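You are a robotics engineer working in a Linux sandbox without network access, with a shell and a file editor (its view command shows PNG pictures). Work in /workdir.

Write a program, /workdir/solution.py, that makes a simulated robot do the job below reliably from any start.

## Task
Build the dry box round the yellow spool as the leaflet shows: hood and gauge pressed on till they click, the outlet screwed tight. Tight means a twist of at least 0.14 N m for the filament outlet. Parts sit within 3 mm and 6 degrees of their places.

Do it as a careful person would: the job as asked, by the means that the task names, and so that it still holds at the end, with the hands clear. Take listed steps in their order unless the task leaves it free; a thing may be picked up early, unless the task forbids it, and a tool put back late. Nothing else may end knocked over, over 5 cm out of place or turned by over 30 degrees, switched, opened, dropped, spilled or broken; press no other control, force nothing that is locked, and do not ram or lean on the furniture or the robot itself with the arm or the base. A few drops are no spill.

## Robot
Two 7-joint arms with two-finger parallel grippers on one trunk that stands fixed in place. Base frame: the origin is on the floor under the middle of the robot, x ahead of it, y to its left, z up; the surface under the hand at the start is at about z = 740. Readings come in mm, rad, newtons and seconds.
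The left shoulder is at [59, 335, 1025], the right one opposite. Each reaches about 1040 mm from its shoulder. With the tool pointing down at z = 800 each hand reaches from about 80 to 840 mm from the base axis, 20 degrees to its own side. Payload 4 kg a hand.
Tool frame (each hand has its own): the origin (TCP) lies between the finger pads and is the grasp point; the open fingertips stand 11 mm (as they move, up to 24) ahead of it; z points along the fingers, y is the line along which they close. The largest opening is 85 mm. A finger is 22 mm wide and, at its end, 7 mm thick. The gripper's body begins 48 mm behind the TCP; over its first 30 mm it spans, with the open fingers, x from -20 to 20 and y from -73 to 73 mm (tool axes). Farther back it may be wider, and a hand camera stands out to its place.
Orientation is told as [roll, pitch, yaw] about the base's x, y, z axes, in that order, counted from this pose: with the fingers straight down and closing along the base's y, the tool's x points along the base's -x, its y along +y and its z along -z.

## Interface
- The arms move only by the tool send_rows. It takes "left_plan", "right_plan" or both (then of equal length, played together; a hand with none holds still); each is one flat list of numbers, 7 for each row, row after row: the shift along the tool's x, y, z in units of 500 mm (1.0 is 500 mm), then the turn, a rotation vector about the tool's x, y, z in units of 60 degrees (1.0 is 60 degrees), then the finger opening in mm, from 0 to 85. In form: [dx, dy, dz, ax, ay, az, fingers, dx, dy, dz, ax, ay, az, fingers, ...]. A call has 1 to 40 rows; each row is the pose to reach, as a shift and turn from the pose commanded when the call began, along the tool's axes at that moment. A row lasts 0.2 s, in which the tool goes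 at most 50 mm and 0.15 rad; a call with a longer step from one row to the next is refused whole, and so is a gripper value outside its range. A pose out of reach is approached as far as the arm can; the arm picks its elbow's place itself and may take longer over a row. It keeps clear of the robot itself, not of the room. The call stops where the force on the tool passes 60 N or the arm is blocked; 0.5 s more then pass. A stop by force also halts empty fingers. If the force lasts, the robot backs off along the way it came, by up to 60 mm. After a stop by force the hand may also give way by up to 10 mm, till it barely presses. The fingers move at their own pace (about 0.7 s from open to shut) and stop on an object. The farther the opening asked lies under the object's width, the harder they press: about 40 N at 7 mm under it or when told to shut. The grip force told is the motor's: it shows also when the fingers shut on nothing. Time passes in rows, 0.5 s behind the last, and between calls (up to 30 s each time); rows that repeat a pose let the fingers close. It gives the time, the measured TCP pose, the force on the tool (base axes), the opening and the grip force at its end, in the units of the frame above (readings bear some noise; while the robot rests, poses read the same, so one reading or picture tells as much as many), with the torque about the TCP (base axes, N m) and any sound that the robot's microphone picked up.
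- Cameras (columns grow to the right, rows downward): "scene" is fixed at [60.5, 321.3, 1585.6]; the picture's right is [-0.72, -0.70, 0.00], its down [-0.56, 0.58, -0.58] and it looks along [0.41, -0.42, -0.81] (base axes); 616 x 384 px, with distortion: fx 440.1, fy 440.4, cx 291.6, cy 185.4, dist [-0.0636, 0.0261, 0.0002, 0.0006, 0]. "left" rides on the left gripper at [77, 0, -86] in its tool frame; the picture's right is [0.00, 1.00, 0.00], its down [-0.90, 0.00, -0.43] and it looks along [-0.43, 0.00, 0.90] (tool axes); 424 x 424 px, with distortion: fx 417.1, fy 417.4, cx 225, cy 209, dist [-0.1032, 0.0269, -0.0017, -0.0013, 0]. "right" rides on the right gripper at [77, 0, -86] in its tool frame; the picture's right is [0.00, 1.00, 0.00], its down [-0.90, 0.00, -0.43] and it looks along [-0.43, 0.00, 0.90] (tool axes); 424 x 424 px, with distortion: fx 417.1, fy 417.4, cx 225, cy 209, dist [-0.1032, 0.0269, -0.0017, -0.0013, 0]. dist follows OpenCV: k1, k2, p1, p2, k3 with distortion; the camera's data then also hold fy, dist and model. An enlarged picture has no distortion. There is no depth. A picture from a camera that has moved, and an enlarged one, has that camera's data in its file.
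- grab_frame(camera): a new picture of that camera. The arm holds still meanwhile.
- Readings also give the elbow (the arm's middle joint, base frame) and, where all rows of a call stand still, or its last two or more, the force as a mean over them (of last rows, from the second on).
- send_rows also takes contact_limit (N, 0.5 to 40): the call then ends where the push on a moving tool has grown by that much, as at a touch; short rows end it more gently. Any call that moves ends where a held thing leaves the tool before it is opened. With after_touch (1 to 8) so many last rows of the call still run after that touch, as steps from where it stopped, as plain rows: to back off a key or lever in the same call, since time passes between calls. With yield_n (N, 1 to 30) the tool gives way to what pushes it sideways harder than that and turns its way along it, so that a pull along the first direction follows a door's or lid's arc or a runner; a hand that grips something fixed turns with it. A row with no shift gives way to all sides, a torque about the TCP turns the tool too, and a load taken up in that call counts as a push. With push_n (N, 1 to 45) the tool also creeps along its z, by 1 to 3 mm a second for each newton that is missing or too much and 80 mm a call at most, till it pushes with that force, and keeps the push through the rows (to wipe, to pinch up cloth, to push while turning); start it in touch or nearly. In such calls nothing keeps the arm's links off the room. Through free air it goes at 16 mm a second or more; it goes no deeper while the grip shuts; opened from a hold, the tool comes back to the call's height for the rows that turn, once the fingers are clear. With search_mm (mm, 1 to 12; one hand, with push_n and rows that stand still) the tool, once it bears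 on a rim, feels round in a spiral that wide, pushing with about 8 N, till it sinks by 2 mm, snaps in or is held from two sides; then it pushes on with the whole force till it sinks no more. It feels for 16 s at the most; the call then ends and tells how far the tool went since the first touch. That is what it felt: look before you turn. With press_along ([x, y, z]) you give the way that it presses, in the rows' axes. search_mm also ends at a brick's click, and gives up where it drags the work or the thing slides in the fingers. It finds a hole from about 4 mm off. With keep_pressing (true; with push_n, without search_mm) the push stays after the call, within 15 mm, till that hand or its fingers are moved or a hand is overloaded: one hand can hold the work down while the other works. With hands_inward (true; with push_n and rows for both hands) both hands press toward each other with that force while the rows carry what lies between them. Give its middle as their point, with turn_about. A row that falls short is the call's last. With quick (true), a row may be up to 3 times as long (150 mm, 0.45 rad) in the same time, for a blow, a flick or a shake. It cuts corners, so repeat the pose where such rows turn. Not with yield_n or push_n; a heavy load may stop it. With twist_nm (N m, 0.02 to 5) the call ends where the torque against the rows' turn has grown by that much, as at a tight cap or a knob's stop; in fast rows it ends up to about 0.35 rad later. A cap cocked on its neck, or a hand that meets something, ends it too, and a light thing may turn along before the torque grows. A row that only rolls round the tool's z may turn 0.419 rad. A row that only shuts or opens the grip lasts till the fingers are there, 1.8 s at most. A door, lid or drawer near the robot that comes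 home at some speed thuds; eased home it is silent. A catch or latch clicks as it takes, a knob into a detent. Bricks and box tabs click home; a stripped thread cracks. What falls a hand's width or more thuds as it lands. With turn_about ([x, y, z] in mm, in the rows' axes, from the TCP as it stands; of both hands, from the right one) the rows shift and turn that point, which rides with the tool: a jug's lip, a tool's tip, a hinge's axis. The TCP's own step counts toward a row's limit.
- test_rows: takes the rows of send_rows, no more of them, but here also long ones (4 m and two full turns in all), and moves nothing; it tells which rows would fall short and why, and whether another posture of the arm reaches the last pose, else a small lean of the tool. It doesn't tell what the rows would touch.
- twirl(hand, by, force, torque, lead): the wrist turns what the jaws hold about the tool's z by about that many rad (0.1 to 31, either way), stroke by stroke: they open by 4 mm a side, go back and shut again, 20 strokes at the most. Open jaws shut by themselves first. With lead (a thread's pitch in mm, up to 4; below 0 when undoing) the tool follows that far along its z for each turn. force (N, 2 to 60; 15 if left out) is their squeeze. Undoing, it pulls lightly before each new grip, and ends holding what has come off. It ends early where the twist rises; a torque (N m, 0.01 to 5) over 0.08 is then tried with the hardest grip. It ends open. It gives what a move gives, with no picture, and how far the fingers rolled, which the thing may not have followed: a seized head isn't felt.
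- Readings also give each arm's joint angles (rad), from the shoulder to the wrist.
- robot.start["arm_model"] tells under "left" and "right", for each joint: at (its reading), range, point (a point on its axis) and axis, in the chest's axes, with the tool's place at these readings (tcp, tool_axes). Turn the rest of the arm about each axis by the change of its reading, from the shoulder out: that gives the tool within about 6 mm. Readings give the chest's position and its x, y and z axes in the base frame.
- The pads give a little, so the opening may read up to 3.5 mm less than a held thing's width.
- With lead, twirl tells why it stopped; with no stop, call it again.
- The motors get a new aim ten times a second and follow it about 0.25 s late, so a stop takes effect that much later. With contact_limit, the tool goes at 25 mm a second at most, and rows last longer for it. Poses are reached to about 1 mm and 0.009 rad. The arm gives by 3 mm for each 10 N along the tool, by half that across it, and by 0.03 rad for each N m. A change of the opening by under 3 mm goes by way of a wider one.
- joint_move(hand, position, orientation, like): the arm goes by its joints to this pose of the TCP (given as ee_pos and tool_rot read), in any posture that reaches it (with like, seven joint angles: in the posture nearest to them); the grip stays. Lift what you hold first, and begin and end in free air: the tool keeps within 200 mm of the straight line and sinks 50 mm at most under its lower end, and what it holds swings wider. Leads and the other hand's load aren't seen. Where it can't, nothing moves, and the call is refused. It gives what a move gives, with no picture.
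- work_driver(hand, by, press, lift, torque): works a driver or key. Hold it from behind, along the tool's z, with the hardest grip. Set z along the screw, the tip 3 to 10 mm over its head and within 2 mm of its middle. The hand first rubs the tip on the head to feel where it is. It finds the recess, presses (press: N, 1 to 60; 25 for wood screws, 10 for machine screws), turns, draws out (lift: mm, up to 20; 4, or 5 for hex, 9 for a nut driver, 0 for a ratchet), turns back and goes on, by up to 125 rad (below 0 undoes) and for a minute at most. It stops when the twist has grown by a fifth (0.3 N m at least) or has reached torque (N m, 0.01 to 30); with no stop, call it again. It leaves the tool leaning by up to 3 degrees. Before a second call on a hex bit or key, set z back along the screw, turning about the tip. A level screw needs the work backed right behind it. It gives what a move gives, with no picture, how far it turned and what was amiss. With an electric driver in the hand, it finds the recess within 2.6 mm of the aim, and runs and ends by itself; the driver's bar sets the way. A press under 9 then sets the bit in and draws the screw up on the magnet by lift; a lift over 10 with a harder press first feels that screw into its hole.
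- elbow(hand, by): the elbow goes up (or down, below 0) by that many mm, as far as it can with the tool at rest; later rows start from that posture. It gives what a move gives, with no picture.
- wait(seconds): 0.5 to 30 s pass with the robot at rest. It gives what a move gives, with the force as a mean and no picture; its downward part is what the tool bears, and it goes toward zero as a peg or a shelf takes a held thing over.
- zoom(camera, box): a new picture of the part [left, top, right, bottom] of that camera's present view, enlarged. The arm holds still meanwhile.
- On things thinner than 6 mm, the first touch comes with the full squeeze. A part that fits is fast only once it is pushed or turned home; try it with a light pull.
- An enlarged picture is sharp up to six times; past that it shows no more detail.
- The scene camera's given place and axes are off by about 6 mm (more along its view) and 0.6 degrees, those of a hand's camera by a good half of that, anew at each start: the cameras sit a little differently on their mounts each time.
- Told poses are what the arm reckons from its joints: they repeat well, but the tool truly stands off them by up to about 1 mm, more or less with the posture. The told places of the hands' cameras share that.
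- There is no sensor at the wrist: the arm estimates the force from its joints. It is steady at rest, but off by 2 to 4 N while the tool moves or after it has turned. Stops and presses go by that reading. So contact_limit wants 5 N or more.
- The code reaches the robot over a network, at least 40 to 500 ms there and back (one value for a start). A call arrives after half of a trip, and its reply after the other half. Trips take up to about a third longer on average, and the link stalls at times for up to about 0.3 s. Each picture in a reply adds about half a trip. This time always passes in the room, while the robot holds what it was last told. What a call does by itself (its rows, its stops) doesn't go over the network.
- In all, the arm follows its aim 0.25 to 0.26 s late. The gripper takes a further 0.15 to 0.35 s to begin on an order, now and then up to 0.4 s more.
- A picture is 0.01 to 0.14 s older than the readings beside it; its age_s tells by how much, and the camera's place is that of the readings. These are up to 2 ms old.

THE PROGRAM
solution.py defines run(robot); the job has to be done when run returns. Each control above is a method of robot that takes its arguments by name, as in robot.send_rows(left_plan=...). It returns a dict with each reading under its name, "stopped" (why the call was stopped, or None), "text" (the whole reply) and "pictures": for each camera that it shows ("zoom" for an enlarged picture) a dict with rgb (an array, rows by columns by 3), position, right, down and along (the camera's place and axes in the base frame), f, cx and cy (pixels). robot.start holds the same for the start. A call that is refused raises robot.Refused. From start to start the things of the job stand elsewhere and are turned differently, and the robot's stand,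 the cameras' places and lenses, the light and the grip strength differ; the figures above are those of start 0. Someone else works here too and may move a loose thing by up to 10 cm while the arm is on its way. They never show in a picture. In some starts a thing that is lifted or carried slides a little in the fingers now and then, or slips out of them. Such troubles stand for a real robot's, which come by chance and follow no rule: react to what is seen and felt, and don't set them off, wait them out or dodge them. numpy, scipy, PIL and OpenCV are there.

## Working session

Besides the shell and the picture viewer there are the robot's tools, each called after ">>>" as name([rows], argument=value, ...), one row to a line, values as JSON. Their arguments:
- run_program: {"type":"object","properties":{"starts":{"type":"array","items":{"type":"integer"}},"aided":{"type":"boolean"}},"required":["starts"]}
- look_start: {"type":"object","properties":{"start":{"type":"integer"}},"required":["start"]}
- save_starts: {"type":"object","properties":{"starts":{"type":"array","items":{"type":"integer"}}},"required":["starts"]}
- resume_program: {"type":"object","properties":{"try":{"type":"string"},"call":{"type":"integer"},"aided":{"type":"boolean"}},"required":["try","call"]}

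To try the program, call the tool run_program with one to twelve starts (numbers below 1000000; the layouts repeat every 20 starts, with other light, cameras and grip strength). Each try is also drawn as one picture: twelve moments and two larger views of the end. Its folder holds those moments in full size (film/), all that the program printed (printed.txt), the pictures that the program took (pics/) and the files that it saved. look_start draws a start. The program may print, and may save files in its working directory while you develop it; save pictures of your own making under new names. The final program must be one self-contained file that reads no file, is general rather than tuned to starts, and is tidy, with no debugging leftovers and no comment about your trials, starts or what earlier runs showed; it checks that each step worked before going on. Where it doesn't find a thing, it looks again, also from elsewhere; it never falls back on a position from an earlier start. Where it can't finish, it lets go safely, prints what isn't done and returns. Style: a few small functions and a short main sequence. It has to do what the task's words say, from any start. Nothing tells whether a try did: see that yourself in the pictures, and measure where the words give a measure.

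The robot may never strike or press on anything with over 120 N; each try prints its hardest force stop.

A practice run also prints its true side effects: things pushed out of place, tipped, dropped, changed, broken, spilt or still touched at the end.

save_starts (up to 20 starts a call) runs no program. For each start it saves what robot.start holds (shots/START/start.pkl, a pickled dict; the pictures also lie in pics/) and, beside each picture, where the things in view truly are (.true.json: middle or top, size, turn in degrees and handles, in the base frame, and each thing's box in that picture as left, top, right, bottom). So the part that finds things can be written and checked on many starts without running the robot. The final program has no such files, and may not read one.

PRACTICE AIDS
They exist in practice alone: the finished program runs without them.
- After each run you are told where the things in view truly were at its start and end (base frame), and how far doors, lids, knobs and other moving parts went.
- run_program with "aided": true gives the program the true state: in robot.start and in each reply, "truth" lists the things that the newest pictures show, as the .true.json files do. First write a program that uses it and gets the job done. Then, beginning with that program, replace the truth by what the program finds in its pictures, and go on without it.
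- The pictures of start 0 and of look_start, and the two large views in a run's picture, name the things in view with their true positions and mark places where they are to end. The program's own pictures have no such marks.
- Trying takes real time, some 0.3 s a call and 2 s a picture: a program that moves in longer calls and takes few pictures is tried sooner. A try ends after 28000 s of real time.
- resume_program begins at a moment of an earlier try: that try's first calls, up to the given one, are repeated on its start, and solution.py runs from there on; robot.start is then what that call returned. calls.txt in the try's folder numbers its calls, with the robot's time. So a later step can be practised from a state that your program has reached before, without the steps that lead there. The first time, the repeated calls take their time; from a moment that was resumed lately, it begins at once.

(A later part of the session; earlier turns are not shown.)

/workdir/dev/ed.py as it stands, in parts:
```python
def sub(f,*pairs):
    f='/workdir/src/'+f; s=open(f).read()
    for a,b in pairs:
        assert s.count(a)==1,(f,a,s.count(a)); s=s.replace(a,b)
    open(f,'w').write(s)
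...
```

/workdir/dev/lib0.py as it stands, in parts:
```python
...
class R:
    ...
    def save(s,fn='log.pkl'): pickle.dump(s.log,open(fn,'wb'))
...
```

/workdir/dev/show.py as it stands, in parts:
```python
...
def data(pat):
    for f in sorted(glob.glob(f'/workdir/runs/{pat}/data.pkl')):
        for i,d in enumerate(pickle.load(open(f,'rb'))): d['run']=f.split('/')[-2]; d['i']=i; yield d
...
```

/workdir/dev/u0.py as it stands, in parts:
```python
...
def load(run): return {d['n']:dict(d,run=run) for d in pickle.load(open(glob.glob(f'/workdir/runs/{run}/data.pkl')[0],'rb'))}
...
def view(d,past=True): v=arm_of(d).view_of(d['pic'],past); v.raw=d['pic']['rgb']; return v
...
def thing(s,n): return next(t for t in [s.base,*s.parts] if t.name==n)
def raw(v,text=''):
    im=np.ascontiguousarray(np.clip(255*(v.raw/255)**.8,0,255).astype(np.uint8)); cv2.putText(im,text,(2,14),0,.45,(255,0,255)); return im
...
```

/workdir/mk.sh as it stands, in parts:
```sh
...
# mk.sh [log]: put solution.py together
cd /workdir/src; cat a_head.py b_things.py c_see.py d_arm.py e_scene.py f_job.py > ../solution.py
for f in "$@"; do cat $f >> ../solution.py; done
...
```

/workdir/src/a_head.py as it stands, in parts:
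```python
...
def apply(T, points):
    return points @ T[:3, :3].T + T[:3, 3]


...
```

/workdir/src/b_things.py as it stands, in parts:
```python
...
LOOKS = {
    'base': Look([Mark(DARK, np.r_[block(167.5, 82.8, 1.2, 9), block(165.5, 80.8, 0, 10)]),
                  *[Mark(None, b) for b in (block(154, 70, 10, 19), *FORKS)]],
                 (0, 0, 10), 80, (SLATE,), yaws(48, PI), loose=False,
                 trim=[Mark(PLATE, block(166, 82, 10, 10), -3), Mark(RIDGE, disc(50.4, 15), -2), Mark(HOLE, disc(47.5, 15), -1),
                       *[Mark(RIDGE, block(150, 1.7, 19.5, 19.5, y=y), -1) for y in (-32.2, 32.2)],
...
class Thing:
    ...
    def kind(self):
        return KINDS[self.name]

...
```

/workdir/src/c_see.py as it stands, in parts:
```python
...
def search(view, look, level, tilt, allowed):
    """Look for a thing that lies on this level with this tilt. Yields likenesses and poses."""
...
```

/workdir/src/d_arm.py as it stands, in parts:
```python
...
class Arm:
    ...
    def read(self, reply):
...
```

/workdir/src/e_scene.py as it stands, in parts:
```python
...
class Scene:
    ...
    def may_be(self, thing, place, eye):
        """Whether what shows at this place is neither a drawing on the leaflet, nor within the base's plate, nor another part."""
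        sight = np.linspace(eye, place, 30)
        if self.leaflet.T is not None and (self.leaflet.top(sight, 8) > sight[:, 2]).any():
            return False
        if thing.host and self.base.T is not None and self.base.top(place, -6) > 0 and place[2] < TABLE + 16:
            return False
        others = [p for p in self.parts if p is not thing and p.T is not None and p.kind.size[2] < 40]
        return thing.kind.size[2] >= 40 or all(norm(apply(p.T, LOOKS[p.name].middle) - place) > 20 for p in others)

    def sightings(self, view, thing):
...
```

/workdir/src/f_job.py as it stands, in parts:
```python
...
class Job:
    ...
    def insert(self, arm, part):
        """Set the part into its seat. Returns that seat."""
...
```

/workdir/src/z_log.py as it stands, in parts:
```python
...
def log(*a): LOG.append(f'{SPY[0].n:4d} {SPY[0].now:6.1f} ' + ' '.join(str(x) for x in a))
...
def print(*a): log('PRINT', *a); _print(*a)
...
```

```bash
cd /workdir; cat src/z_log.py src/z_drop.py; cat dev/u0.py; cat dev/ed.py; ls runs/046_start73 runs/046_start73/film; cat runs/046_start73/printed.txt | tail -40
```

```text
# ================================================================ development log
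import pickle, time, traceback
NAMES = {'base': 'dry box base', 'pod': 'desiccant pod', 'roller': 'spool roller', 'spool': 'small filament spool', 'hood': 'dry box hood',
         'gauge': 'humidity gauge', 'outlet': 'filament outlet', 'leaflet': 'dry box leaflet', 'chock': 'spool chock', 'stand': 'outlet stand'}
HALF = {'base': 20, 'pod': 9, 'roller': 13, 'spool': 70, 'hood': 100, 'gauge': 9.5, 'outlet': 14, 'leaflet': 133, 'stand': 7, 'chock': 13}
DATA, LOG, JL, SPY = [], [], [], []
np.set_printoptions(suppress=True, linewidth=200, precision=1)
def log(*a): LOG.append(f'{SPY[0].n:4d} {SPY[0].now:6.1f} ' + ' '.join(str(x) for x in a))
def err(name, T, frame=np.eye(4)):
    if T is None: return 'none'
    c = apply(T, np.array([0, 0, HALF[name]])); ts = [t for t in SPY[0].truth if t['name'] == NAMES[name]]
    s = f'{np.round(c).astype(int)} yaw {np.degrees(yaw_of(T)):.0f} tilt {np.degrees(tilt_of(T)):.0f}'
    if not ts: return s
    t = min(ts, key=lambda t: norm(t['centre'] - c)); dy = np.degrees(wrap(2 * (yaw_of(T) - np.radians(t['yaw'] + 90 * (name == 'roller')))) / 2)
    return s + f" ERR {(c - t['centre']) @ frame[:3, :3]} {'' if name in ('pod', 'gauge', 'outlet', 'stand') else round(dy, 1)} truetilt {t['tilt']}"
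def traced(cls, name, show):
    f = getattr(cls, name) if cls else globals()[name]
    def g(*a, **k):
        out = f(*a, **k); show(a, out); return out
    setattr(cls, name, g) if cls else globals().__setitem__(name, g)
def keep(a, view):
    arm = a[0]; DATA.append(dict(n=SPY[0].n, hand=arm.name, T=arm.T, width=arm.width, load=arm.load and arm.load.name, grip=arm.grip, pic=a[1], truth=SPY[0].truth,
                                 mount=arm.mount, wood=arm.wood, things=[(t.name, t.T, t.seat) for t in SPY[0].job.scene.known()]))
LAST = {}
traced(Arm, 'view_of', keep)
traced(Job, '__init__', lambda a, o: setattr(SPY[0], 'job', a[0]))
traced(None, 'refine', lambda a, o: LAST.update(refine=o))
traced(None, 'settle', lambda a, o: LAST.update(settle=o))
traced(None, 'fit_in_hand', lambda a, o: LAST.update(hand=o))
traced(None, 'find_mount', lambda a, o: log('mount', (inv(CAMERA) @ o)[:3, 3], Rotation.from_matrix((inv(CAMERA) @ o)[:3, :3]).as_rotvec() * 1000, 'share %.2f' % LAST['refine'][0]))
traced(None, 'find_leaflet', lambda a, o: log('leaflet %.2f' % o[0], err('leaflet', o[1] @ pose(y=96))))
traced(Scene, 'examine', lambda a, o: log('   examine', a[2].name, '%.2f' % o[0], err(a[2].name, o[1])))
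traced(Scene, 'track', lambda a, o: log('   track', a[2].name, o, '%.2f' % LAST['refine'][0], err(a[2].name, LAST['refine'][1], a[1].T)))
traced(Scene, 'check_grip', lambda a, o: log('   grip %.2f' % LAST['hand'][0], a[1].grip[:3, 3], 'lean', np.degrees(lean_of(a[1].grip))[:2], 'w', a[1].width, err(a[1].load.name, a[1].T @ a[1].grip, a[1].T).partition('ERR')[2]))
traced(Scene, 'sits_well', lambda a, o: log('SITS', a[2].name, o, '%.2f' % LAST['settle'][0], (inv(a[2].host.T @ a[3]) @ LAST['settle'][1])[:3, 3], err(a[2].name, a[2].host.T @ a[3])))
traced(Job, 'survey', lambda a, o: log('SURVEY done'))
traced(Job, 'lower', lambda a, o: log('  LOWER', a[2].name, o, 'proud', round((a[1].T @ a[1].grip - a[3])[2, 3], 1), 'F', a[1].lift_force, 'lag', (a[1].T - a[1].aim)[:3, 3], 'stretch', round(a[1].stretch(a[1].T))))
traced(Job, 'approach', lambda a, o: log('PICK', a[1].name, o.arm.name, np.round(o.hand[:3, 3]), 'twist', round(o.arm.twist(o.hand), 2), 'lean', round(tilt_of(o.hand), 2), 'cost', round(o.cost), o.final))
_print = print
def print(*a): log('PRINT', *a); _print(*a)
class Spy:
    def __init__(s, robot): s.r = robot; s.start = robot.start; s.Refused = robot.Refused; s.now = 0; s.n = 0; s.truth = []; SPY.append(s)
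    def __getattr__(s, name):
        def f(**k):
            o = getattr(s.r, name)(**k); s.now = o.get('time', s.now); s.n += 1
            if name == 'zoom': s.truth = o.get('truth', [])
            odd = [l[:110] for l in o['text'].split('\n') if not l.startswith(('time', 'left_', 'right_', 'chest', 'stops so', 'strokes')) and 'joints allow' not in l]
            if name != 'zoom':
                h = 'left' if 'left' in str(k) else 'right'
                JL.append(f"{s.n} {name[:5]} {h[0]} {np.round(o[h + '_ee_pos']).astype(int)} {np.round(o[h + '_tool_rot'], 2).tolist()} q {np.round(o[h + '_joint angles'], 2).tolist()} w {o[h + '_gripper_width']} F {o[h + '_contact_force']}")
                if odd: log('      ', name, odd, o[h + '_ee_pos'])
            elif 'heard' in o['text']: log('      ', name, [l for l in odd if 'heard' in l])
            return o
        return f
_run = run
def run(robot):
    t0 = time.time()
    try: _run(Spy(robot))
    except Exception: traceback.print_exc(); LOG.append(traceback.format_exc())
    finally:
        pickle.dump(DATA, open('data.pkl', 'wb')); open('log.txt', 'w').write('\n'.join(LOG) + '\n'); open('joints.txt', 'w').write('\n'.join(JL) + '\n'); _print('real', round(time.time() - t0), 'pics', len(DATA))


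# ================================================================ development: let a part fall on the way
WHAT, STOP = ['hood'], True
_follow, _line_up = Arm.follow, Job.line_up
DROP = {}
def line_up(self, arm, part):
    if not DROP:
        rng = np.random.default_rng(int(self.robot.start['pictures']['scene']['rgb'].sum()))
        DROP.update(name=WHAT[rng.integers(len(WHAT))], at=rng.uniform(0.25, 1.0), armed=False, done=False)
    DROP['armed'] = part.name == DROP['name'] and not DROP['done']
    return _line_up(self, arm, part)
def follow(self, poses, opening=None, pressing=False, **options):
    if not (DROP.get('armed') and self.load):
        return _follow(self, poses, opening, pressing, **options)
    DROP.update(armed=False, done=True); k = max(1, int(DROP['at'] * (len(poses) - 3))); a = max(0, k - 25)
    if a: _follow(self, poses[:a])
    rows = []
    for i, T in enumerate([*poses[a:k + 4]]):
        D = inv(self.aim) @ T
        rows += [*(D[:3, 3] * TO_TOOL / 500), *(Rotation.from_matrix(D[:3, :3]).as_rotvec() * TO_TOOL / (PI / 3)), 0 if a + i < k - 1 else self.width + 3]
    self.read(self.robot.send_rows(**{f'{self.name}_plan': [float(v) for v in rows]})); self.aim = self.T
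    print('DROP', self.load.name, round(DROP['at'], 2), self.T[:3, 3], 'call', SPY[0].n)
    if STOP:
        self.load = None; job = SPY[0].job; self.go(raised(self.aim, 1170 - self.T[2, 3]), opening=85)
        for k in (1, 0):
            job.travel(self, self.vantages[k]); self.look()
        for t in SPY[0].truth:
            if t['name'] in NAMES.values() and (t['tilt'] not in (0, 90) or t['name'] == NAMES[DROP['name']]): print(t['name'], t['centre'], t['yaw'], t['tilt'])
        raise KeyboardInterrupt
    self.fingers(0)
    raise Trouble('dropped')
Arm.follow, Job.line_up = follow, line_up
_run2 = run
def run(robot):
    try: _run2(robot)
    except KeyboardInterrupt: pass
import sys,pickle,time,glob,os
sys.path.insert(0,'/workdir/dev')
from vis0 import save
for f in ('a_head','b_things','c_see','d_arm','e_scene','f_job'): exec(open(f'/workdir/src/{f}.py').read())
np.set_printoptions(precision=2,suppress=True,linewidth=200)
NAMES = {'base': 'dry box base', 'pod': 'desiccant pod', 'roller': 'spool roller', 'spool': 'small filament spool', 'hood': 'dry box hood',
         'gauge': 'humidity gauge', 'outlet': 'filament outlet', 'leaflet': 'dry box leaflet', 'chock': 'spool chock', 'stand': 'outlet stand'}
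HALF={'base':20,'pod':9,'roller':13,'spool':70,'hood':100,'gauge':9.5,'outlet':14,'leaflet':133,'stand':7,'chock':13}
def true_pose(name, t):
    T = pose(*t['centre'][:2], t['centre'][2] - HALF[name], np.radians(t['yaw'])+PI/2*(name=='roller'))
    if abs(T[2,3]-740)<1.1: T[2,3]=740
    return T
def load(run): return {d['n']:dict(d,run=run) for d in pickle.load(open(glob.glob(f'/workdir/runs/{run}/data.pkl')[0],'rb'))}
def arm_of(d):
    a=Arm.__new__(Arm); a.T,a.mount,a.wood,a.width,a.grip=d['T'],d['mount'],d['wood'],d['width'],d['grip']; a.load=d['load'] and Thing(d['load']); return a
def view(d,past=True): v=arm_of(d).view_of(d['pic'],past); v.raw=d['pic']['rgb']; return v
def scene_of(d):
    s=Scene(); pool=[s.base,*s.parts,s.leaflet,s.chock,s.stand]
    for n,T,seat in d['things']:
        t=next(t for t in pool if t.name==n); pool.remove(t); t.seen,t.seat=T,seat
    return s
def thing(s,n): return next(t for t in [s.base,*s.parts] if t.name==n)
def raw(v,text=''):
    im=np.ascontiguousarray(np.clip(255*(v.raw/255)**.8,0,255).astype(np.uint8)); cv2.putText(im,text,(2,14),0,.45,(255,0,255)); return im
def drawm(v,T,marks,text=''):
    im=raw(v,text); r=max(1.7,.8*v.scale(apply(T,marks[0].points.mean(0))))
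    for c,_,u,n in v.outlines(T,marks,r):
        fit,shade=v.map(c); a=sample(fit,u-r*n); b=np.clip((sample(shade,u-r*n,-9)-sample(shade,u+r*n,9))/.25,0,1); h=sample(v.hidden,u,1)
        for p,x,y,z in zip(u,a,b,h): cv2.circle(im,(int(np.clip(p[0],-999,999)),int(np.clip(p[1],-999,999))),1,(128,128,128) if z>.5 else (255,0,0) if x<.5 else (0,0,255) if y<.5 else (0,255,0),-1)
    return im
def drawe(v,T,marks,text='',reach=.6):
    im=raw(v,text); pl,n,off,c=v.edges(T,marks,max(2,reach*v.scale(apply(T,marks[0].points.mean(0)))))
    for q,cc in zip(v.project(pl)[::2],c[::2]): cv2.circle(im,(int(round(q[0])),int(round(q[1]))),0,(0,255,0) if cc>.03 else (255,0,0),-1)
    return im
if __name__=='__main__' and sys.argv[0].endswith('u0.py'):
    D=load(sys.argv[1]); size=int(os.environ.get('S',320)); save('/tmp/m.png',[cv2.resize(raw(view(D[int(n)]),n),(size,size),interpolation=cv2.INTER_AREA) for n in sys.argv[2:]],1280//size)
def sub(f,*pairs):
    f='/workdir/src/'+f; s=open(f).read()
    for a,b in pairs:
        assert s.count(a)==1,(f,a,s.count(a)); s=s.replace(a,b)
    open(f,'w').write(s)
def swap(f,start,end,new):
    f='/workdir/src/'+f; s=open(f).read(); assert s.count(start)==1,(start,s.count(start)); i=s.index(start); j=s.index(end,i+1) if end else len(s)
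    open(f,'w').write(s[:i]+new+s[j:])
runs/046_start73:
calls.txt
data.pkl
film
film.png
joints.txt
log.txt
pics
printed.txt
solution.py

runs/046_start73/film:
00_0s.png
01_21s.png
02_42s.png
03_63s.png
04_87s.png
05_106s.png
06_137s.png
07_165s.png
08_207s.png
09_264s.png
10_315s.png
11_386s.png
Trouble with the roller: stopped in row 16 (right hand): the held thing left the tool
Trouble with the roller: no hand can take it
Trouble with the roller: stopped in row 8 (right hand): the held thing left the tool
Not done: the roller is nowhere to be seen. Still to fit: roller, spool, hood, gauge, outlet
real 440 pics 59
```

```bash
cd /workdir; ls runs/046_start69; tail -30 runs/046_start69/log.txt; sed -n 95,112p runs/046_start69/calls.txt | cut -c1-250
```

```text
calls.txt
data.pkl
film
film.png
joints.txt
log.txt
pics
printed.txt
solution.py
  48   75.5 PICK pod left [523. -39. 770.] twist 1.23 lean 0.0 cost 0 True
  53   82.7    grip 0.80 [  0.  -0. -31.] lean [ 0. -0.] w 43.7  [-0.8 -0.1 -0.5]  truetilt 0
  55   87.2    grip 0.89 [  0.1  -0.  -31.1] lean [-0.  -0.1] w 43.7  [-0.4 -0.5  0.1]  truetilt 0
  56   87.2    track base True 0.67 [392 -50 760] yaw 87 tilt 0 ERR [-0.9  0.4 -0. ] 0.3 truetilt 0
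  58   89.2    grip 0.93 [  0.1  -0.  -31. ] lean [-0.  -0.1] w 43.7  [-0.9 -0.4 -0.1]  truetilt 0
  65   99.0   LOWER pod True proud -0.2 F 6.57 lag [ 0.3 -0.2  3.3] stretch 510
  70  103.9    track base True 0.53 [392 -50 760] yaw 87 tilt 0 ERR [-0.9  0.6 -0. ] 0.3 truetilt 0
  71  103.9 SITS pod True 0.95 [-0.1 -0.7  0. ] [392 -50 759] yaw 12 tilt 0 ERR [-1.   0.4 -0. ]  truetilt 0
  74  120.7    examine roller 0.95 [406 112 753] yaw 166 tilt 0 ERR [-0.3  0.4  0. ] -0.1 truetilt 90
  76  122.7    examine roller 0.99 [406 112 753] yaw 166 tilt 0 ERR [-0.3  0.3  0. ] -0.0 truetilt 90
  76  122.7 PICK roller right [406. 112. 772.] twist 5.13 lean 0.0 cost 16 True
  81  129.8    grip 0.73 [ -0.2   0.  -32.1] lean [-0. -0.] w 19.9  [-0.6  0.5  0.9] 0.1 truetilt 90
  83  134.0    grip 0.85 [ -0.2   0.  -32.2] lean [ 0. -0.] w 19.9  [-0.4  0.3  0.8] 0.3 truetilt 90
  84  134.0    track base True 0.70 [393 -49 760] yaw 87 tilt 0 ERR [-0.2  0.6  0. ] 0.4 truetilt 0
  86  136.7    grip 0.82 [ -0.2   0.  -32.2] lean [ 0. -0.] w 19.9  [-0.1 -0.1  0.7] 0.3 truetilt 90
  95  149.6   LOWER roller True proud 0.5 F 10.11 lag [0.4 0.4 4.9] stretch 473
 100  155.2    track base True 0.72 [393 -49 760] yaw 87 tilt 0 ERR [-0.5  1.   0. ] 0.4 truetilt 0
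 101  155.2 SITS roller True 0.91 [ 0.6 -0.2  0. ] [394  -7 774] yaw -3 tilt 0 ERR [-0.5  1.   0. ] 0.4 truetilt 90
 103  160.3    examine roller 0.94 [286 203 753] yaw 4 tilt 0 ERR [-0.4 -0.5  0. ] 0.1 truetilt 90
 105  162.2    examine roller 0.97 [286 203 753] yaw 4 tilt 0 ERR [-0.3 -0.3  0. ] 0.1 truetilt 90
 105  162.2 PICK roller right [286. 203. 772.] twist 5.18 lean 0.0 cost 1 True
 106  164.5        send_rows ['heard: thud'] [285.6, 202.2, 795.4]
 108  167.9 PRINT Trouble with the roller: the fingers missed it
 114  174.9    examine roller 0.00 none
 120  183.8    examine roller 0.24 [ 291 -528  753] yaw 168 tilt 0 ERR [-103.7 -519.5  -21. ] -9.0 truetilt 90
 129  207.4    examine roller 0.31 [ 298 -466  753] yaw 13 tilt 0 ERR [ -97.3 -457.6  -21. ] 16.4 truetilt 90
 132  212.5    examine roller 0.34 [ 303 -515  753] yaw 20 tilt 0 ERR [ -92.5 -506.9  -21. ] 23.2 truetilt 90
 133  212.5    examine roller 0.34 [ 303 -463  753] yaw 19 tilt 0 ERR [ -92.2 -455.5  -21. ] 22.5 truetilt 90
 136  219.1    examine roller 0.37 [ 447 -480  753] yaw 169 tilt 0 ERR [  51.9 -471.5  -21. ] -8.2 truetilt 90
 143  241.8 PRINT Not done: the roller is nowhere to be seen. Still to fit: roller, spool, hood, gauge, outlet
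95 149.6 s send_rows
96 150.7 s send_rows
97 152.1 s send_rows
98 153.7 s send_rows
99 155.2 s send_rows
100 155.3 s zoom
101 155.7 s zoom
102 160.3 s send_rows
103 160.4 s zoom
104 162.2 s send_rows
105 162.3 s zoom
106 164.5 s send_rows
107 166.3 s send_rows
108 167.9 s send_rows
109 168.9 s send_rows
110 170.3 s send_rows
111 171.8 s send_rows
112 173.3 s send_rows
```

View /workdir/runs/046_start69/film.png

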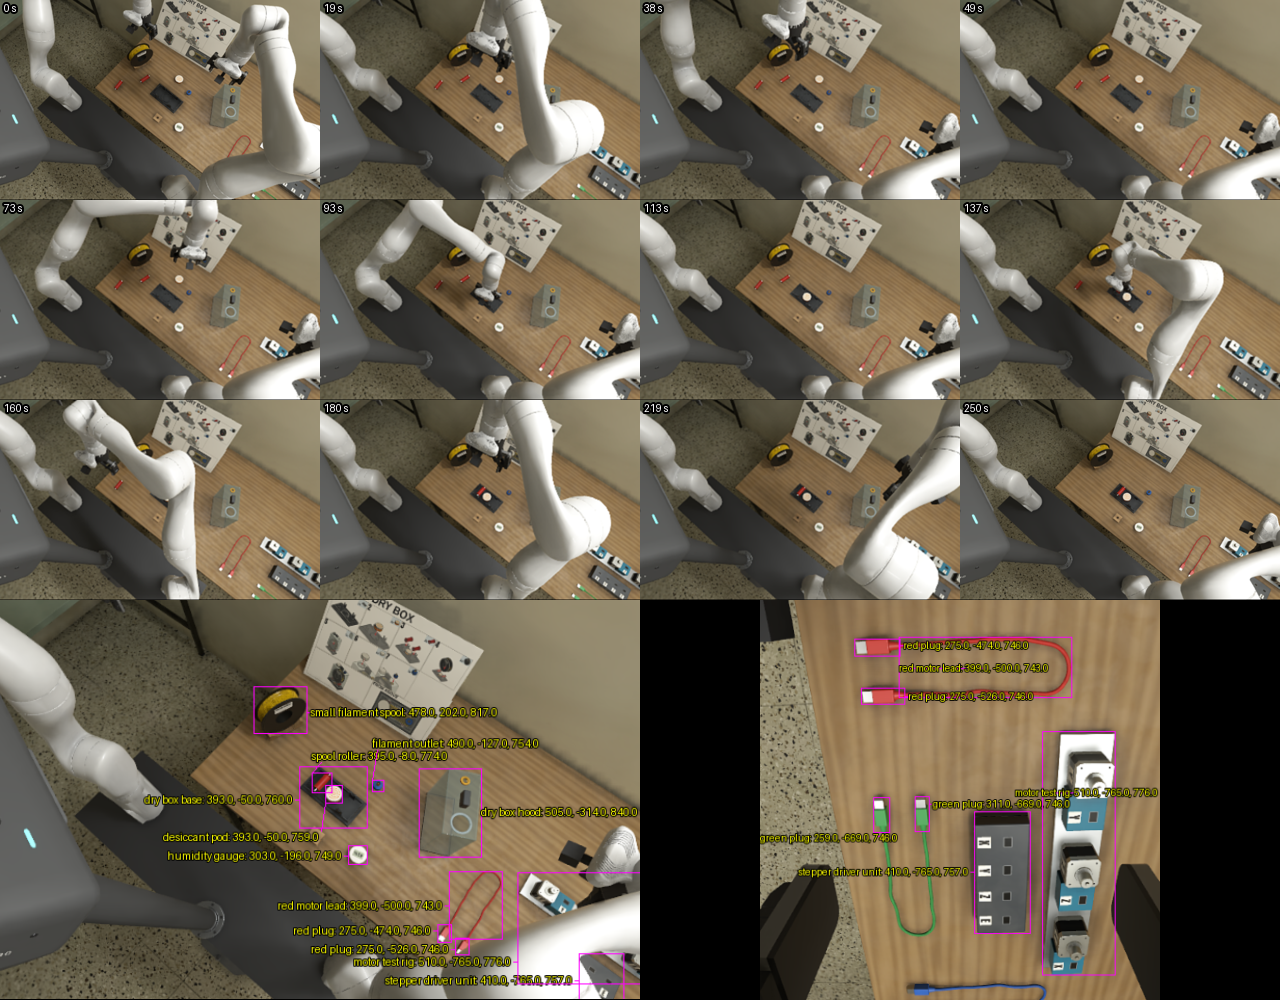

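```bash
cd /workdir/dev; python - <<'E'
from u0 import *
D=load('046_start69')
for n in sorted(D):
    if 100<=n<=120:
        print(n,[(t['name'],t['centre'],t['yaw']) for t in D[n]['truth'] if 'roller' in t['name']], D[n]['T'][:3,3])
E
python u0.py 046_start69 103 105 114 115 116 117 120
```

```text
100 [('spool roller', [395.0, -8.0, 774.0], -93.0), ('spool roller', [286.0, 203.0, 753.0], -86.0)] [394.6  -7.  873.2]
101 [('spool roller', [395.0, -8.0, 774.0], -93.0), ('spool roller', [286.0, 203.0, 753.0], -86.0)] [394.6  -7.  873.2]
103 [('spool roller', [395.0, -8.0, 774.0], -93.0), ('spool roller', [286.0, 203.0, 753.0], -86.0)] [254.7 200.3 999.6]
105 [('spool roller', [395.0, -8.0, 774.0], -93.0), ('spool roller', [286.0, 203.0, 753.0], -86.0)] [286.3 202.7 836.9]
114 [('spool roller', [395.0, -8.0, 774.0], -93.0), ('spool roller', [172.0, -24.0, 59.0], 18.0)] [ 255.6  201.  1000.2]
115 [('spool roller', [395.0, -8.0, 774.0], -93.0), ('spool roller', [172.0, -24.0, 59.0], 18.0)] [ 255.6  201.  1000.2]
117 [('spool roller', [395.0, -8.0, 774.0], -93.0), ('spool roller', [172.0, -24.0, 59.0], 18.0)] [ 349.5  -39.6 1170.2]
119 [('spool roller', [395.0, -8.0, 774.0], -93.0), ('spool roller', [172.0, -24.0, 59.0], 18.0)] [ 350.4 -249.7 1170.5]
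120 [('spool roller', [395.0, -8.0, 774.0], -93.0), ('spool roller', [172.0, -24.0, 59.0], 18.0)] [ 350.4 -249.7 1170.5]Traceback (most recent call last):
  File "/workdir/dev/u0.py", line 36, in <module>
    D=load(sys.argv[1]); size=int(os.environ.get('S',320)); save('/tmp/m.png',[cv2.resize(raw(view(D[int(n)]),n),(size,size),interpolation=cv2.INTER_AREA) for n in sys.argv[2:]],1280//size)
                                                                                                   ~^^^^^^^^
KeyError: 116
```

```bash
cd /workdir/dev; sed -n '/^10[2-9] /p' ../runs/046_start69/joints.txt; cat > y20.py <<'E'
import pickle,glob,numpy as np
np.set_printoptions(precision=0,suppress=True,linewidth=200)
NM=('dry box base','desiccant pod','spool roller','small filament spool','dry box hood','humidity gauge','filament outlet')
for f in sorted(glob.glob('/workdir/runs/0[34]*/data.pkl')):
    try: D=pickle.load(open(f,'rb'))
    except Exception as e: continue
    if not D or 'truth' not in D[0]: continue
    last={};held=set()
    for d in D:
        if d.get('load'): held.add(d['load'])
        for nm in NM:
            ts=[np.array(t['centre']) for t in d['truth'] if t['name']==nm]
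            if not ts: continue
            if nm in last:
                n0,T0,old=last[nm]
                for c in ts:
                    dd=[np.linalg.norm(c-o) for o in old]
                    if min(dd)>15 and len(ts)==len(old) and not d.get('load') and not any(nm.endswith(h) for h in held if nm!='spool roller' or h=='roller' and c[2]>760):
                        gone=[o for o in old if min(np.linalg.norm(o-t) for t in ts)>15]
                        if gone: print(f.split('/')[3],nm[-7:],n0,d['n'],'from',gone[0],'by',c-gone[0],'hand',T0[:3,3]-gone[0],'->',d['T'][:3,3]-gone[0])
            last[nm]=(d['n'],d['T'],ts)
E
python y20.py | head -70
```

```text
102 send_ r [ 255  200 1000] [0.0, 0.0, 0.07] q [0.89, 0.75, -0.73, 1.06, 0.47, 1.48, 1.7] w 85.3 F [1.7, 0.2, 2.2]
104 send_ r [286 203 837] [-0.0, -0.0, 0.07] q [0.85, 0.93, -0.65, 1.27, 0.57, 1.13, 1.66] w 85.3 F [2.1, -0.4, 2.7]
106 send_ r [286 202 795] [-0.0, -0.0, 0.08] q [0.86, 0.98, -0.63, 1.3, 0.61, 1.04, 1.64] w 37.2 F [1.7, 0.1, 3.0]
107 send_ r [286 203 772] [-0.0, -0.0, 0.07] q [0.87, 1.02, -0.61, 1.31, 0.62, 1.0, 1.62] w 37.2 F [-0.8, 0.8, -2.0]
108 send_ r [286 203 772] [0.0, 0.0, 0.07] q [0.86, 1.02, -0.61, 1.32, 0.62, 1.0, 1.62] w 0.0 F [-0.8, 0.2, -3.1]
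109 send_ r [286 203 772] [0.0, 0.0, 0.07] q [0.86, 1.02, -0.61, 1.32, 0.62, 1.0, 1.62] w 0.0 F [-0.8, 0.3, -3.2]Traceback (most recent call last):
  File "/workdir/dev/y20.py", line 21, in <module>
    last[nm]=(d['n'],d['T'],ts)
              ~^^^^^
KeyError: 'n'
```

```bash
cd /workdir/dev; sed -i "s/if not D or 'truth' not in D\[0\]: continue/if not D or not isinstance(D[0],dict) or 'truth' not in D[0] or 'n' not in D[0]: continue/" y20.py; python y20.py | head -70
```

```text
035_start18 ant pod 52 61 from [303.  51. 749.] by [71. 14.  0.] hand [  3.   0. 100.] -> [ -6. -29. 251.]
035_start2  roller 134 143 from [410. 239. 776.] by [ -3.  -1. -23.] hand [-5. -8.  8.] -> [-15. -26. 224.]
035_start2  roller 150 163 from [407. 238. 769.] by [  0.  -1. -16.] hand [-0. -1. 24.] -> [-16. -26. 232.]
035_start2  roller 224 233 from [410. 240. 776.] by [ -2.  -2. -23.] hand [-4. -8.  8.] -> [-16. -27. 224.]
035_start2  roller 298 308 from [403. 229. 780.] by [  6.  -2. -27.] hand [-5. -8. 10.] -> [ -8. -15. 220.]
035_start2  roller 367 377 from [411. 240. 776.] by [ -1.   1. -23.] hand [-5. -9.  8.] -> [-15. -26. 224.]
035_start2  roller 438 447 from [411. 240. 775.] by [  0.  -1. -22.] hand [-5. -9.  8.] -> [-16. -26. 224.]
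035_start7  roller 77 86 from [417. 112. 753.] by [77. 15.  0.] hand [ 1. -0. 84.] -> [ 29.  -4. 247.]
035_start7  roller 99 110 from [441. 210. 775.] by [-10.   5. -22.] hand [-0.  0. 13.] -> [ 15.  27. 225.]
036_start2 y gauge 189 198 from [ 410. -263.  749.] by [ 67. -26.   0.] hand [-0. -1. 88.] -> [ 13.  28. 251.]
036_start4 y gauge 170 177 from [ 308. -108.  749.] by [-30. -35.   0.] hand [ 234. -189.  210.] -> [274.   0. 323.]
036_start4  outlet 170 177 from [ 421. -102.  754.] by [ 386. -156. -741.] hand [ 121. -195.  205.] -> [161.  -6. 318.]
036_start8  roller 83 90 from [499. 266. 769.] by [ 18.  -9. -16.] hand [-2. -4. 19.] -> [-31.   2. 232.]
036_start8  roller 101 114 from [440. 211. 775.] by [  0.  -1. -22.] hand [-9. -0. 17.] -> [ 30.  -1. 226.]
036_start8 y gauge 347 349 from [ 611. -167.  749.] by [ 16. -61.   0.] hand [ 19. -22. 251.] -> [ 0. -0. 87.]
036_start8 y gauge 349 350 from [ 627. -228.  749.] by [  6. -25.   0.] hand [-16.  61.  87.] -> [-16.  61.  87.]
038_start16  roller 74 76 from [375. 175. 753.] by [-64.   9.   0.] hand [-31.   2. 248.] -> [ 0.  0. 84.]
038_start16  roller 76 77 from [311. 184. 753.] by [-43.  10.   0.] hand [64. -9. 84.] -> [64. -9. 84.]
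038_start16  roller 90 97 from [269. 194. 769.] by [ -15. -203.  -16.] hand [ 0. -0. 19.] -> [  81. -234.  401.]
038_start27  roller 111 122 from [381. 180. 775.] by [  0.   4. -22.] hand [-7.  0. 21.] -> [-31.   0. 225.]
038_start27  outlet 242 251 from [673. -77. 754.] by [-61. -51.  -1.] hand [-0. -1. 82.] -> [  7. -29. 247.]
045_start47  roller 104 113 from [527. 297. 753.] by [-120.   19.    0.] hand [-30. -11.  80.] -> [-36.   7. 247.]
045_start55  outlet 221 223 from [574. -97. 754.] by [-26. -50.  -1.] hand [  8. -34. 246.] -> [ 0. -1. 83.]
045_start57  roller 84 91 from [355. 169. 768.] by [ 166. -183.  -15.] hand [-0.  0. 20.] -> [ 231. -220.  232.]
046_start64  roller 112 119 from [342.  73. 768.] by [ -2. -35. -15.] hand [-0. -0. 20.] -> [  8. -34. 402.]
046_start69  roller 105 114 from [286. 203. 753.] by [-114. -227. -694.] hand [ 0. -0. 84.] -> [-30.  -2. 247.]
046_start72  outlet 172 176 from [530. -90. 754.] by [ 112. -100.    0.] hand [  51. -142.  204.] -> [-180.   50.  416.]
046_start73  roller 79 86 from [396. 124. 768.] by [ 102. -127.  -15.] hand [ 0.  0. 20.] -> [ -45. -164.  402.]
046_start73  roller 98 109 from [441.   1. 775.] by [  0.  -1. -22.] hand [-0. -0. 14.] -> [  0.  29. 225.]
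046_start73  roller 145 153 from [304. 148. 769.] by [ 36. -77. -16.] hand [-0. -0. 19.] -> [ 66. -95. 231.]
046_start73  outlet 145 153 from [344.  61. 754.] by [-70. -46.   0.] hand [-40.  87.  34.] -> [ 26.  -8. 246.]
```

```bash
cd /workdir/dev; grep -v 'stand' ../runs/046_start73/log.txt | sed -n '/^  7[0-9] /,$p' | cut -c1-200; python - <<'E'
from u0 import *
D=load('046_start73'); print(sorted(D))
E
```

```text
  70  121.7 SITS pod True 0.88 [-0.1 -0.1  0. ] [ 566 -167  759] yaw -148 tilt 0 ERR [ 0.2 -1.2  0. ]  truetilt 0
  72  128.8    examine roller 0.98 [396 124 753] yaw -6 tilt 0 ERR [ 0.1 -0.1  0. ] -0.1 truetilt 90
  74  137.1    examine roller 0.99 [396 124 753] yaw -6 tilt 0 ERR [ 0.2 -0.1  0. ] -0.1 truetilt 90
  74  137.1 PICK roller right [396. 124. 772.] twist 5.24 lean 0.0 cost 19 True
  79  145.8    grip 0.77 [ -0.2   0.  -32.1] lean [-0. -0.] w 20.1  [0.3 0.3 1.1] 0.8 truetilt 90
  80  151.1        send_rows ['stopped in row 16 (right hand): the held thing left the tool; the commanded pose is now the measured one'] [525.5, -32.4, 804.7]
  80  151.1 PRINT Trouble with the roller: stopped in row 16 (right hand): the held thing left the tool
  87  165.2    examine roller 0.93 [498  -4 753] yaw 93 tilt 0 ERR [-0.  -0.8  0. ] -0.4 truetilt 90
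  87  165.2 SURVEY done
  87  165.2 PRINT Trouble with the roller: no hand can take it
  89  173.4    examine roller 0.99 [498  -3 753] yaw 93 tilt 0 ERR [ 0.1 -0.5  0. ] -0.4 truetilt 90
  91  177.9    examine roller 0.97 [498  -3 753] yaw 93 tilt 0 ERR [ 0.4 -0.2  0. ] -0.4 truetilt 90
  91  177.9 PICK roller right [498.  -3. 768.] twist 5.69 lean 0.0 cost 145 False
  96  189.0    grip 0.89 [  0.1   0.  -27.7] lean [-0. -0.] w 63.9  [0.2 0.3 0.1] -0.2 truetilt 90
  98  192.2    grip 0.96 [  0.    0.  -27.7] lean [-0. -0.] w 63.9  [-0.4 -0.4 -0.2] 0.9 truetilt 91
 103  200.8   LOWER roller True proud -0.2 F 7.71 lag [0.6 0.8 4.5] stretch 504
 109  212.1    examine roller 0.95 [441   0 753] yaw -90 tilt 0 ERR [-0.4  0.2  0. ] -0.0 truetilt 90
 111  214.8    examine roller 0.98 [440   0 753] yaw -90 tilt 0 ERR [-0.8  0.3  0. ] -0.0 truetilt 90
 111  214.8 PICK roller right [440.   0. 772.] twist 4.0 lean 0.0 cost 2 True
 116  223.2    grip 0.72 [ -0.5  -0.  -32.2] lean [-0.  0.] w 20.1  [-0.4  0.4  1.1] -0.2 truetilt 90
 118  229.4    grip 0.77 [ -0.4  -0.  -32.3] lean [0.  0.1] w 20.1  [ 0.3 -0.1  1. ] 0.1 truetilt 90
 119  229.4    track base True 0.55 [ 566 -167  760] yaw 108 tilt 0 ERR [-0.   0.3  0. ] -0.2 truetilt 0
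 121  233.2    grip 0.74 [ -0.4  -0.  -32.4] lean [0.  0.1] w 20.1  [0.7 0.3 0. ] -0.4 truetilt 90
 130  249.4   LOWER roller True proud 0.6 F 8.47 lag [0.6 0.2 5.1] stretch 540
 135  255.7    track base True 0.61 [ 566 -167  760] yaw 108 tilt 0 ERR [-0.2  0.3  0. ] -0.1 truetilt 0
 136  255.7 SITS roller True 0.90 [0.7 0.5 0. ] [ 579 -207  774] yaw -162 tilt 0 ERR [ 0.2 -0.2  0. ] -0.1 truetilt 90
 138  263.6    examine roller 0.97 [304 148 753] yaw 12 tilt 0 ERR [-0.2 -0.1  0. ] 0.1 truetilt 90
 140  266.1    examine roller 0.98 [304 148 753] yaw 12 tilt 0 ERR [-0.1 -0.1  0. ] 0.1 truetilt 90
 140  266.1 PICK roller right [304. 148. 772.] twist 2.25 lean 0.0 cost 2 True
 145  274.7    grip 0.64 [ -0.2   0.  -31.4] lean [-0.  0.] w 20.1  [0.  0.4 0.9] 0.0 truetilt 90
 146  278.5        send_rows ['stopped in row 8 (right hand): the held thing left the tool; the commanded pose is now the measured one'] [364.4, 81.4, 816.3]
 146  278.5 PRINT Trouble with the roller: stopped in row 8 (right hand): the held thing left the tool
 153  303.6    examine roller 0.13 [363  86 753] yaw -165 tilt 0 ERR [23.  15.4  0. ] 1.9 truetilt 90
 177  376.2 PRINT Not done: the roller is nowhere to be seen. Still to fit: roller, spool, hood, gauge, outlet
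[8, 12, 19, 23, 27, 28, 29, 30, 31, 32, 33, 34, 35, 37, 40, 42, 43, 45, 47, 52, 54, 55, 57, 69, 70, 72, 74, 79, 86, 87, 89, 91, 96, 98, 109, 111, 116, 118, 119, 121, 135, 136, 138, 140, 145, 153, 154, 156, 158, 161, 163, 166, 168, 170, 173, 175, 177]
```

```bash
cd /workdir; python - <<'E'
import sys; sys.path.insert(0,'dev')
from ed import *
sub('e_scene.py',("""        others = [p for p in self.parts if p is not thing and p.T is not None and p.kind.size[2] < 40]
        return thing.kind.size[2] >= 40 or all(norm(apply(p.T, LOOKS[p.name].middle) - place) > 20 for p in others)
""","""        alike = [p for p in self.parts if p is not thing and p.T is not None and LOOKS[p.name].radius == LOOKS[thing.name].radius
                 and LOOKS[p.name].colours[0] == LOOKS[thing.name].colours[0]]
        return all(norm(apply(p.T, LOOKS[p.name].middle) - place) > 20 for p in alike)
"""),("nor another part.","nor a part like it."))
E
grep -h 'left the tool\|slipped out' runs/*/printed.txt | sed 's/stopped in row [0-9]* ([a-z]* hand)//' | sort | uniq -c; grep -l 'left the tool\|slipped out' runs/*/printed.txt | xargs -n1 dirname | while read d; do echo "$d $(grep -h 'left the tool\|slipped out' $d/printed.txt | awk '{print $4}' | tr '\n' ' ') $(grep -c 'is built' $d/printed.txt)"; done; ls runs | wc -l; ls runs | cut -c1-3 | sort | uniq -c | tr '\n' ';'
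```

```text
      2 Trouble with the gauge: : the held thing left the tool
      2 Trouble with the hood: : the held thing left the tool
      2 Trouble with the outlet: : the held thing left the tool
      7 Trouble with the pod: : the held thing left the tool
      6 Trouble with the roller: : the held thing left the tool
      1 Trouble with the spool: : the held thing left the tool
      1 Trying the gauge again: the left hand did not get through: : the held thing left the tool; the commanded pose is now the measured one
      1 Trying the outlet again: the left hand did not get through: : the held thing left the tool; the commanded pose is now the measured one
      1 Trying the pod again: : the held thing left the tool
      1 Trying the roller again: : the held thing left the tool
runs/025_start0 again:  0
runs/025_start3 again:  0
runs/026_start8 again:  0
runs/026_start9 again:  0
runs/034_start1 hood:  0
runs/035_start16 pod: pod:  0
runs/036_start16 pod:  0
runs/036_start3 pod:  0
runs/036_start4 hood:  0
runs/036_start8 roller: outlet:  0
runs/038_start16 roller:  1
runs/038_start3 spool:  0
runs/038_start32 outlet:  1
runs/038_start34 pod: pod:  1
runs/045_start3 pod:  1
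runs/045_start46 gauge:  1
runs/045_start57 roller:  1
runs/045_start58 gauge:  1
runs/046_start64 roller:  0
runs/046_start73 roller: roller:  0
110
      1 002;      1 003;      1 004;      1 005;      1 006;      1 007;      1 008;      1 009;      1 010;      1 011;      1 012;      1 013;      1 014;      1 015;      1 016;      1 017;      1 018;      1 019;      1 020;      1 021;      1 022;      1 023;      2 024;      3 025;     12 026;      2 027;      1 028;      1 029;      1 030;      1 031;      1 032;      4 033;      1 034;      8 035;     10 036;      1 037;     12 038;      1 039;      1 040;      1 041;      1 042;      1 043;      1 044;     12 045;     10 046;
```

```bash
cd /workdir/dev; python - <<'E'
from u0 import *
ims=[]
for r in (61,62,65,70):
    D=load(f'046_start{r}')
    for n in sorted(D)[-2:]:
        ims.append(raw(view(D[n]),f'{r} {n}'))
save('/tmp/m.png',[cv2.resize(i,(380,380),interpolation=cv2.INTER_AREA) for i in ims],4)
E
```

```text
(no output)
```

View /tmp/m.png

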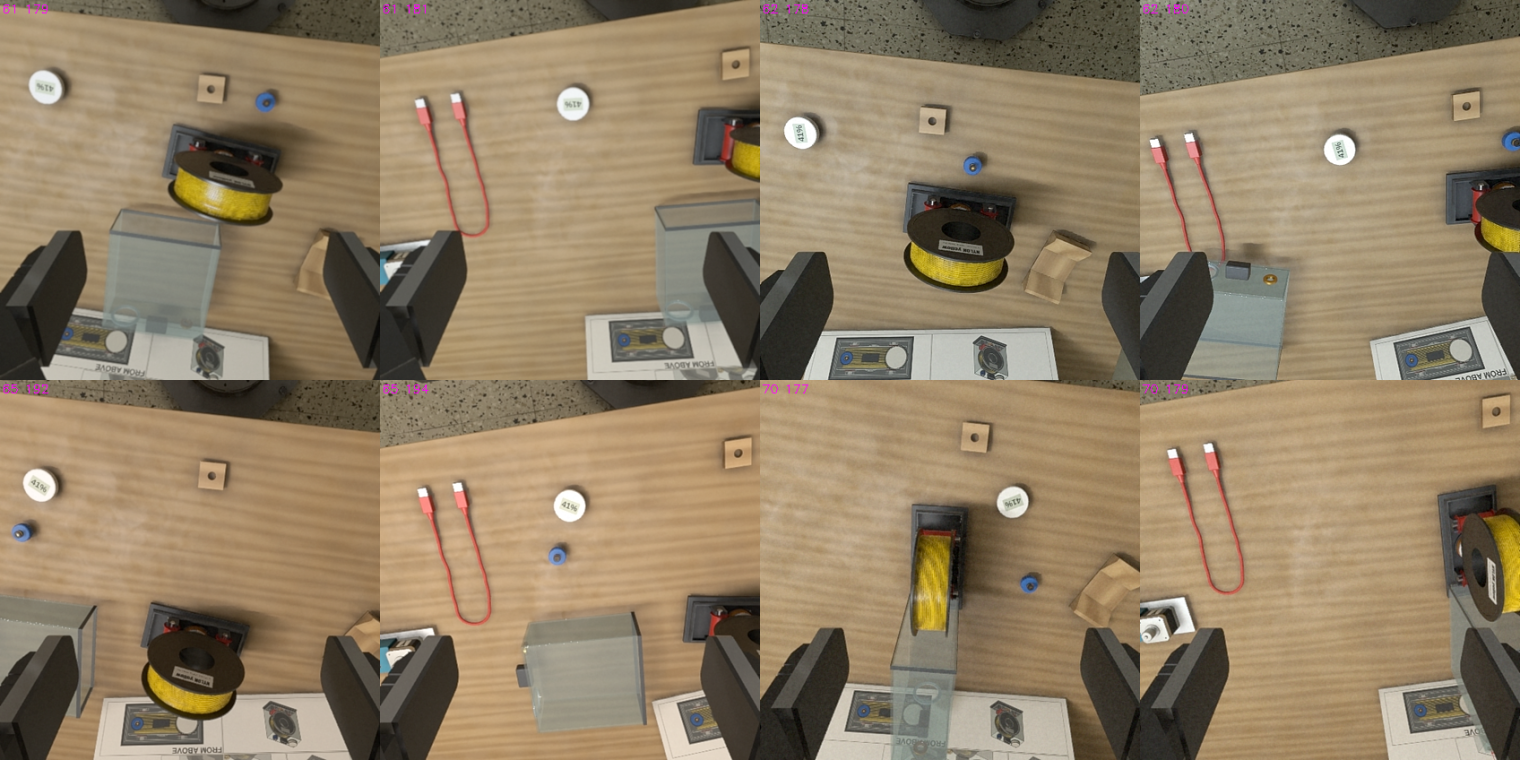

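```bash
cd /workdir; for r in 034_start1 036_start4 038_start3; do echo == $r; grep -B4 -A3 'left the tool.*\]' runs/$r/log.txt | cut -c1-220; done; echo; for d in runs/0[34]*; do [ -f $d/log.txt ] && python - $d <<'E'
import sys,re
L=open(sys.argv[1]+'/log.txt').read().split('\n')
t0=None
for l in L:
    if 'PICK' in l: m=l.split(); pick=l; t0=None
    if ' grip ' in l and t0 is None: t0=l.split()[:2]
    if 'left the tool' in l and 'send_rows' in l:
        p=re.search(r'PICK (\w+) \w+ \[(.*?)\]',pick); e=re.search(r'\] \[(.*)\]$',l)
        a=[float(x) for x in p.group(2).split()]; b=[float(x) for x in e.group(1).split(',')]
        print(sys.argv[1],p.group(1),'first grip check',t0,'slip',l.split()[:2],re.search(r'row \d+',l).group(0),'moved',[round(y-x) for x,y in zip(a,b)])
E
done
```

```text
== 034_start1
 178  289.4    examine hood 0.98 [ 550 -148  840] yaw 94 tilt 0 ERR [-0.6 -0.5 -0. ] 0.5 truetilt 0
 180  291.0    examine hood 0.98 [ 551 -147  840] yaw 94 tilt 0 ERR [-0.5 -0.2 -0. ] 0.5 truetilt 0
 180  291.0 PICK hood right [ 550. -143.  942.] twist 1.27 lean 0.0 cost 1 True
 185  298.1    grip 0.73 [  -0.9    0.3 -218.1] lean [ 0.1 -0.1] w 16.0  [-0.6 -0.6  0.6] 0.5 truetilt 0
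 186  301.6        send_rows ['stopped in row 10 (right hand): the held thing left the tool; the commanded pose is now the measured one'] [524.5, -108.1, 1077.9]
 186  301.6 PRINT Trouble with the hood: stopped in row 10 (right hand): the held thing left the tool
 192  308.9    examine hood 0.03 [ 527 -109  840] yaw 89 tilt 0 ERR [139.5  36.8  51. ] 22.0 truetilt 90
 217  395.7 PRINT Trouble with the hood: the hood is nowhere to be seen
== 036_start4
 163  245.8    examine hood 0.81 [ 539 -294  840] yaw -48 tilt 0 ERR [-0.1 -0.5 -0. ] 0.4 truetilt 0
 165  247.3    examine hood 0.94 [ 539 -294  840] yaw -48 tilt 0 ERR [-0.2 -1.  -0. ] 0.3 truetilt 0
 165  247.3 PICK hood right [ 542. -297.  942.] twist 5.38 lean 0.0 cost 50 True
 170  254.4    grip 0.83 [  -4.    -0.4 -202.3] lean [-0.1  0. ] w 16.1  [ 0.2 -0.2  0.5] 0.3 truetilt 0
 171  260.5        send_rows ['heard: thud', 'stopped in row 24 (right hand): the held thing left the tool; the commanded pose is now the measured one'] [567.3, -128.1, 1126.7]
 171  260.5 PRINT Trouble with the hood: stopped in row 24 (right hand): the held thing left the tool
 177  267.5    examine hood 0.02 [ 568 -130  840] yaw -123 tilt 0 ERR [169.2 -71.3  62. ] 8.3 truetilt 90
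 201  348.6 PRINT Not done: the hood is nowhere to be seen. Still to fit: hood, gauge, outlet
== 038_start3
 131  199.4    examine spool 0.83 [553 289 817] yaw 175 tilt 0 ERR [-1.3 -0.7 -0. ] 0.6 truetilt 90
 133  201.1    examine spool 0.86 [553 290 817] yaw 175 tilt 0 ERR [-0.8 -0.1 -0. ] 1.0 truetilt 90
 133  201.1 PICK spool left [553. 290. 875.] twist 3.13 lean 0.0 cost 49 True
 138  209.0    grip 0.50 [  -0.3   -0.1 -128. ] lean [ 0.1 -0. ] w 44.1  [ 0.7 -0.5  1.1] 1.0 truetilt 90
 140  223.8        send_rows ['stopped in row 24 (left hand): the held thing left the tool; the commanded pose is now the measured one'] [544.6, -93.8, 1012.7]
 140  223.8 PRINT Trouble with the spool: stopped in row 24 (left hand): the held thing left the tool
 142  230.2        send_rows ['stopped in row 24 (left hand): the force on the tool passed its limit at 60 N (the readings are from after the'] [582.3, -21.8, 981.9]
 142  230.2 PRINT Trouble with the spool: stopped in row 24 (left hand): the force on the tool passed its limit at 60 N (the readings are from after the stop)

runs/034_start1 hood first grip check ['185', '298.1'] slip ['186', '301.6'] row 10 moved [-26, 35, 136]
runs/035_start16 pod first grip check ['55', '87.3'] slip ['56', '90.4'] row 10 moved [81, 8, 56]
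runs/035_start16 pod first grip check ['75', '136.3'] slip ['81', '143.5'] row 4 moved [108, 10, 22]
runs/036_start16 pod first grip check ['55', '83.2'] slip ['56', '87.9'] row 16 moved [144, 13, 90]
runs/036_start3 pod first grip check ['133', '215.6'] slip ['136', '227.3'] row 22 moved [0, 0, 22]
runs/036_start4 hood first grip check ['170', '254.4'] slip ['171', '260.5'] row 24 moved [25, 169, 185]
runs/036_start8 roller first grip check ['83', '138.8'] slip ['84', '141.7'] row 8 moved [0, -1, 149]
runs/036_start8 outlet first grip check ['394', '670.1'] slip ['395', '673.4'] row 10 moved [-25, -28, 112]
runs/038_start16 roller first grip check ['90', '134.6'] slip ['91', '138.9'] row 16 moved [147, -140, 60]
runs/038_start3 spool first grip check ['138', '209.0'] slip ['140', '223.8'] row 24 moved [-8, -384, 138]
runs/038_start32 outlet first grip check ['258', '408.1'] slip ['259', '412.2'] row 14 moved [-21, 63, 125]
runs/038_start34 pod first grip check ['59', '105.8'] slip ['60', '108.3'] row 8 moved [-8, 45, 81]
runs/038_start34 pod first grip check ['81', '166.7'] slip ['82', '170.3'] row 13 moved [29, 141, 16]
runs/045_start3 pod first grip check ['52', '75.8'] slip ['53', '82.5'] row 26 moved [102, -193, 90]
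runs/045_start46 gauge first grip check ['203', '347.5'] slip ['204', '350.7'] row 10 moved [87, 55, 51]
runs/045_start57 roller first grip check ['84', '144.3'] slip ['85', '150.6'] row 22 moved [212, -245, 52]
runs/045_start58 gauge first grip check ['197', '348.1'] slip ['212', '372.7'] row 2 moved [97, 247, 193]
runs/046_start64 roller first grip check ['112', '201.4'] slip ['113', '206.8'] row 16 moved [162, -33, 55]
runs/046_start73 roller first grip check ['79', '145.8'] slip ['80', '151.1'] row 16 moved [130, -156, 33]
runs/046_start73 roller first grip check ['145', '274.7'] slip ['146', '278.5'] row 8 moved [60, -67, 44]
```

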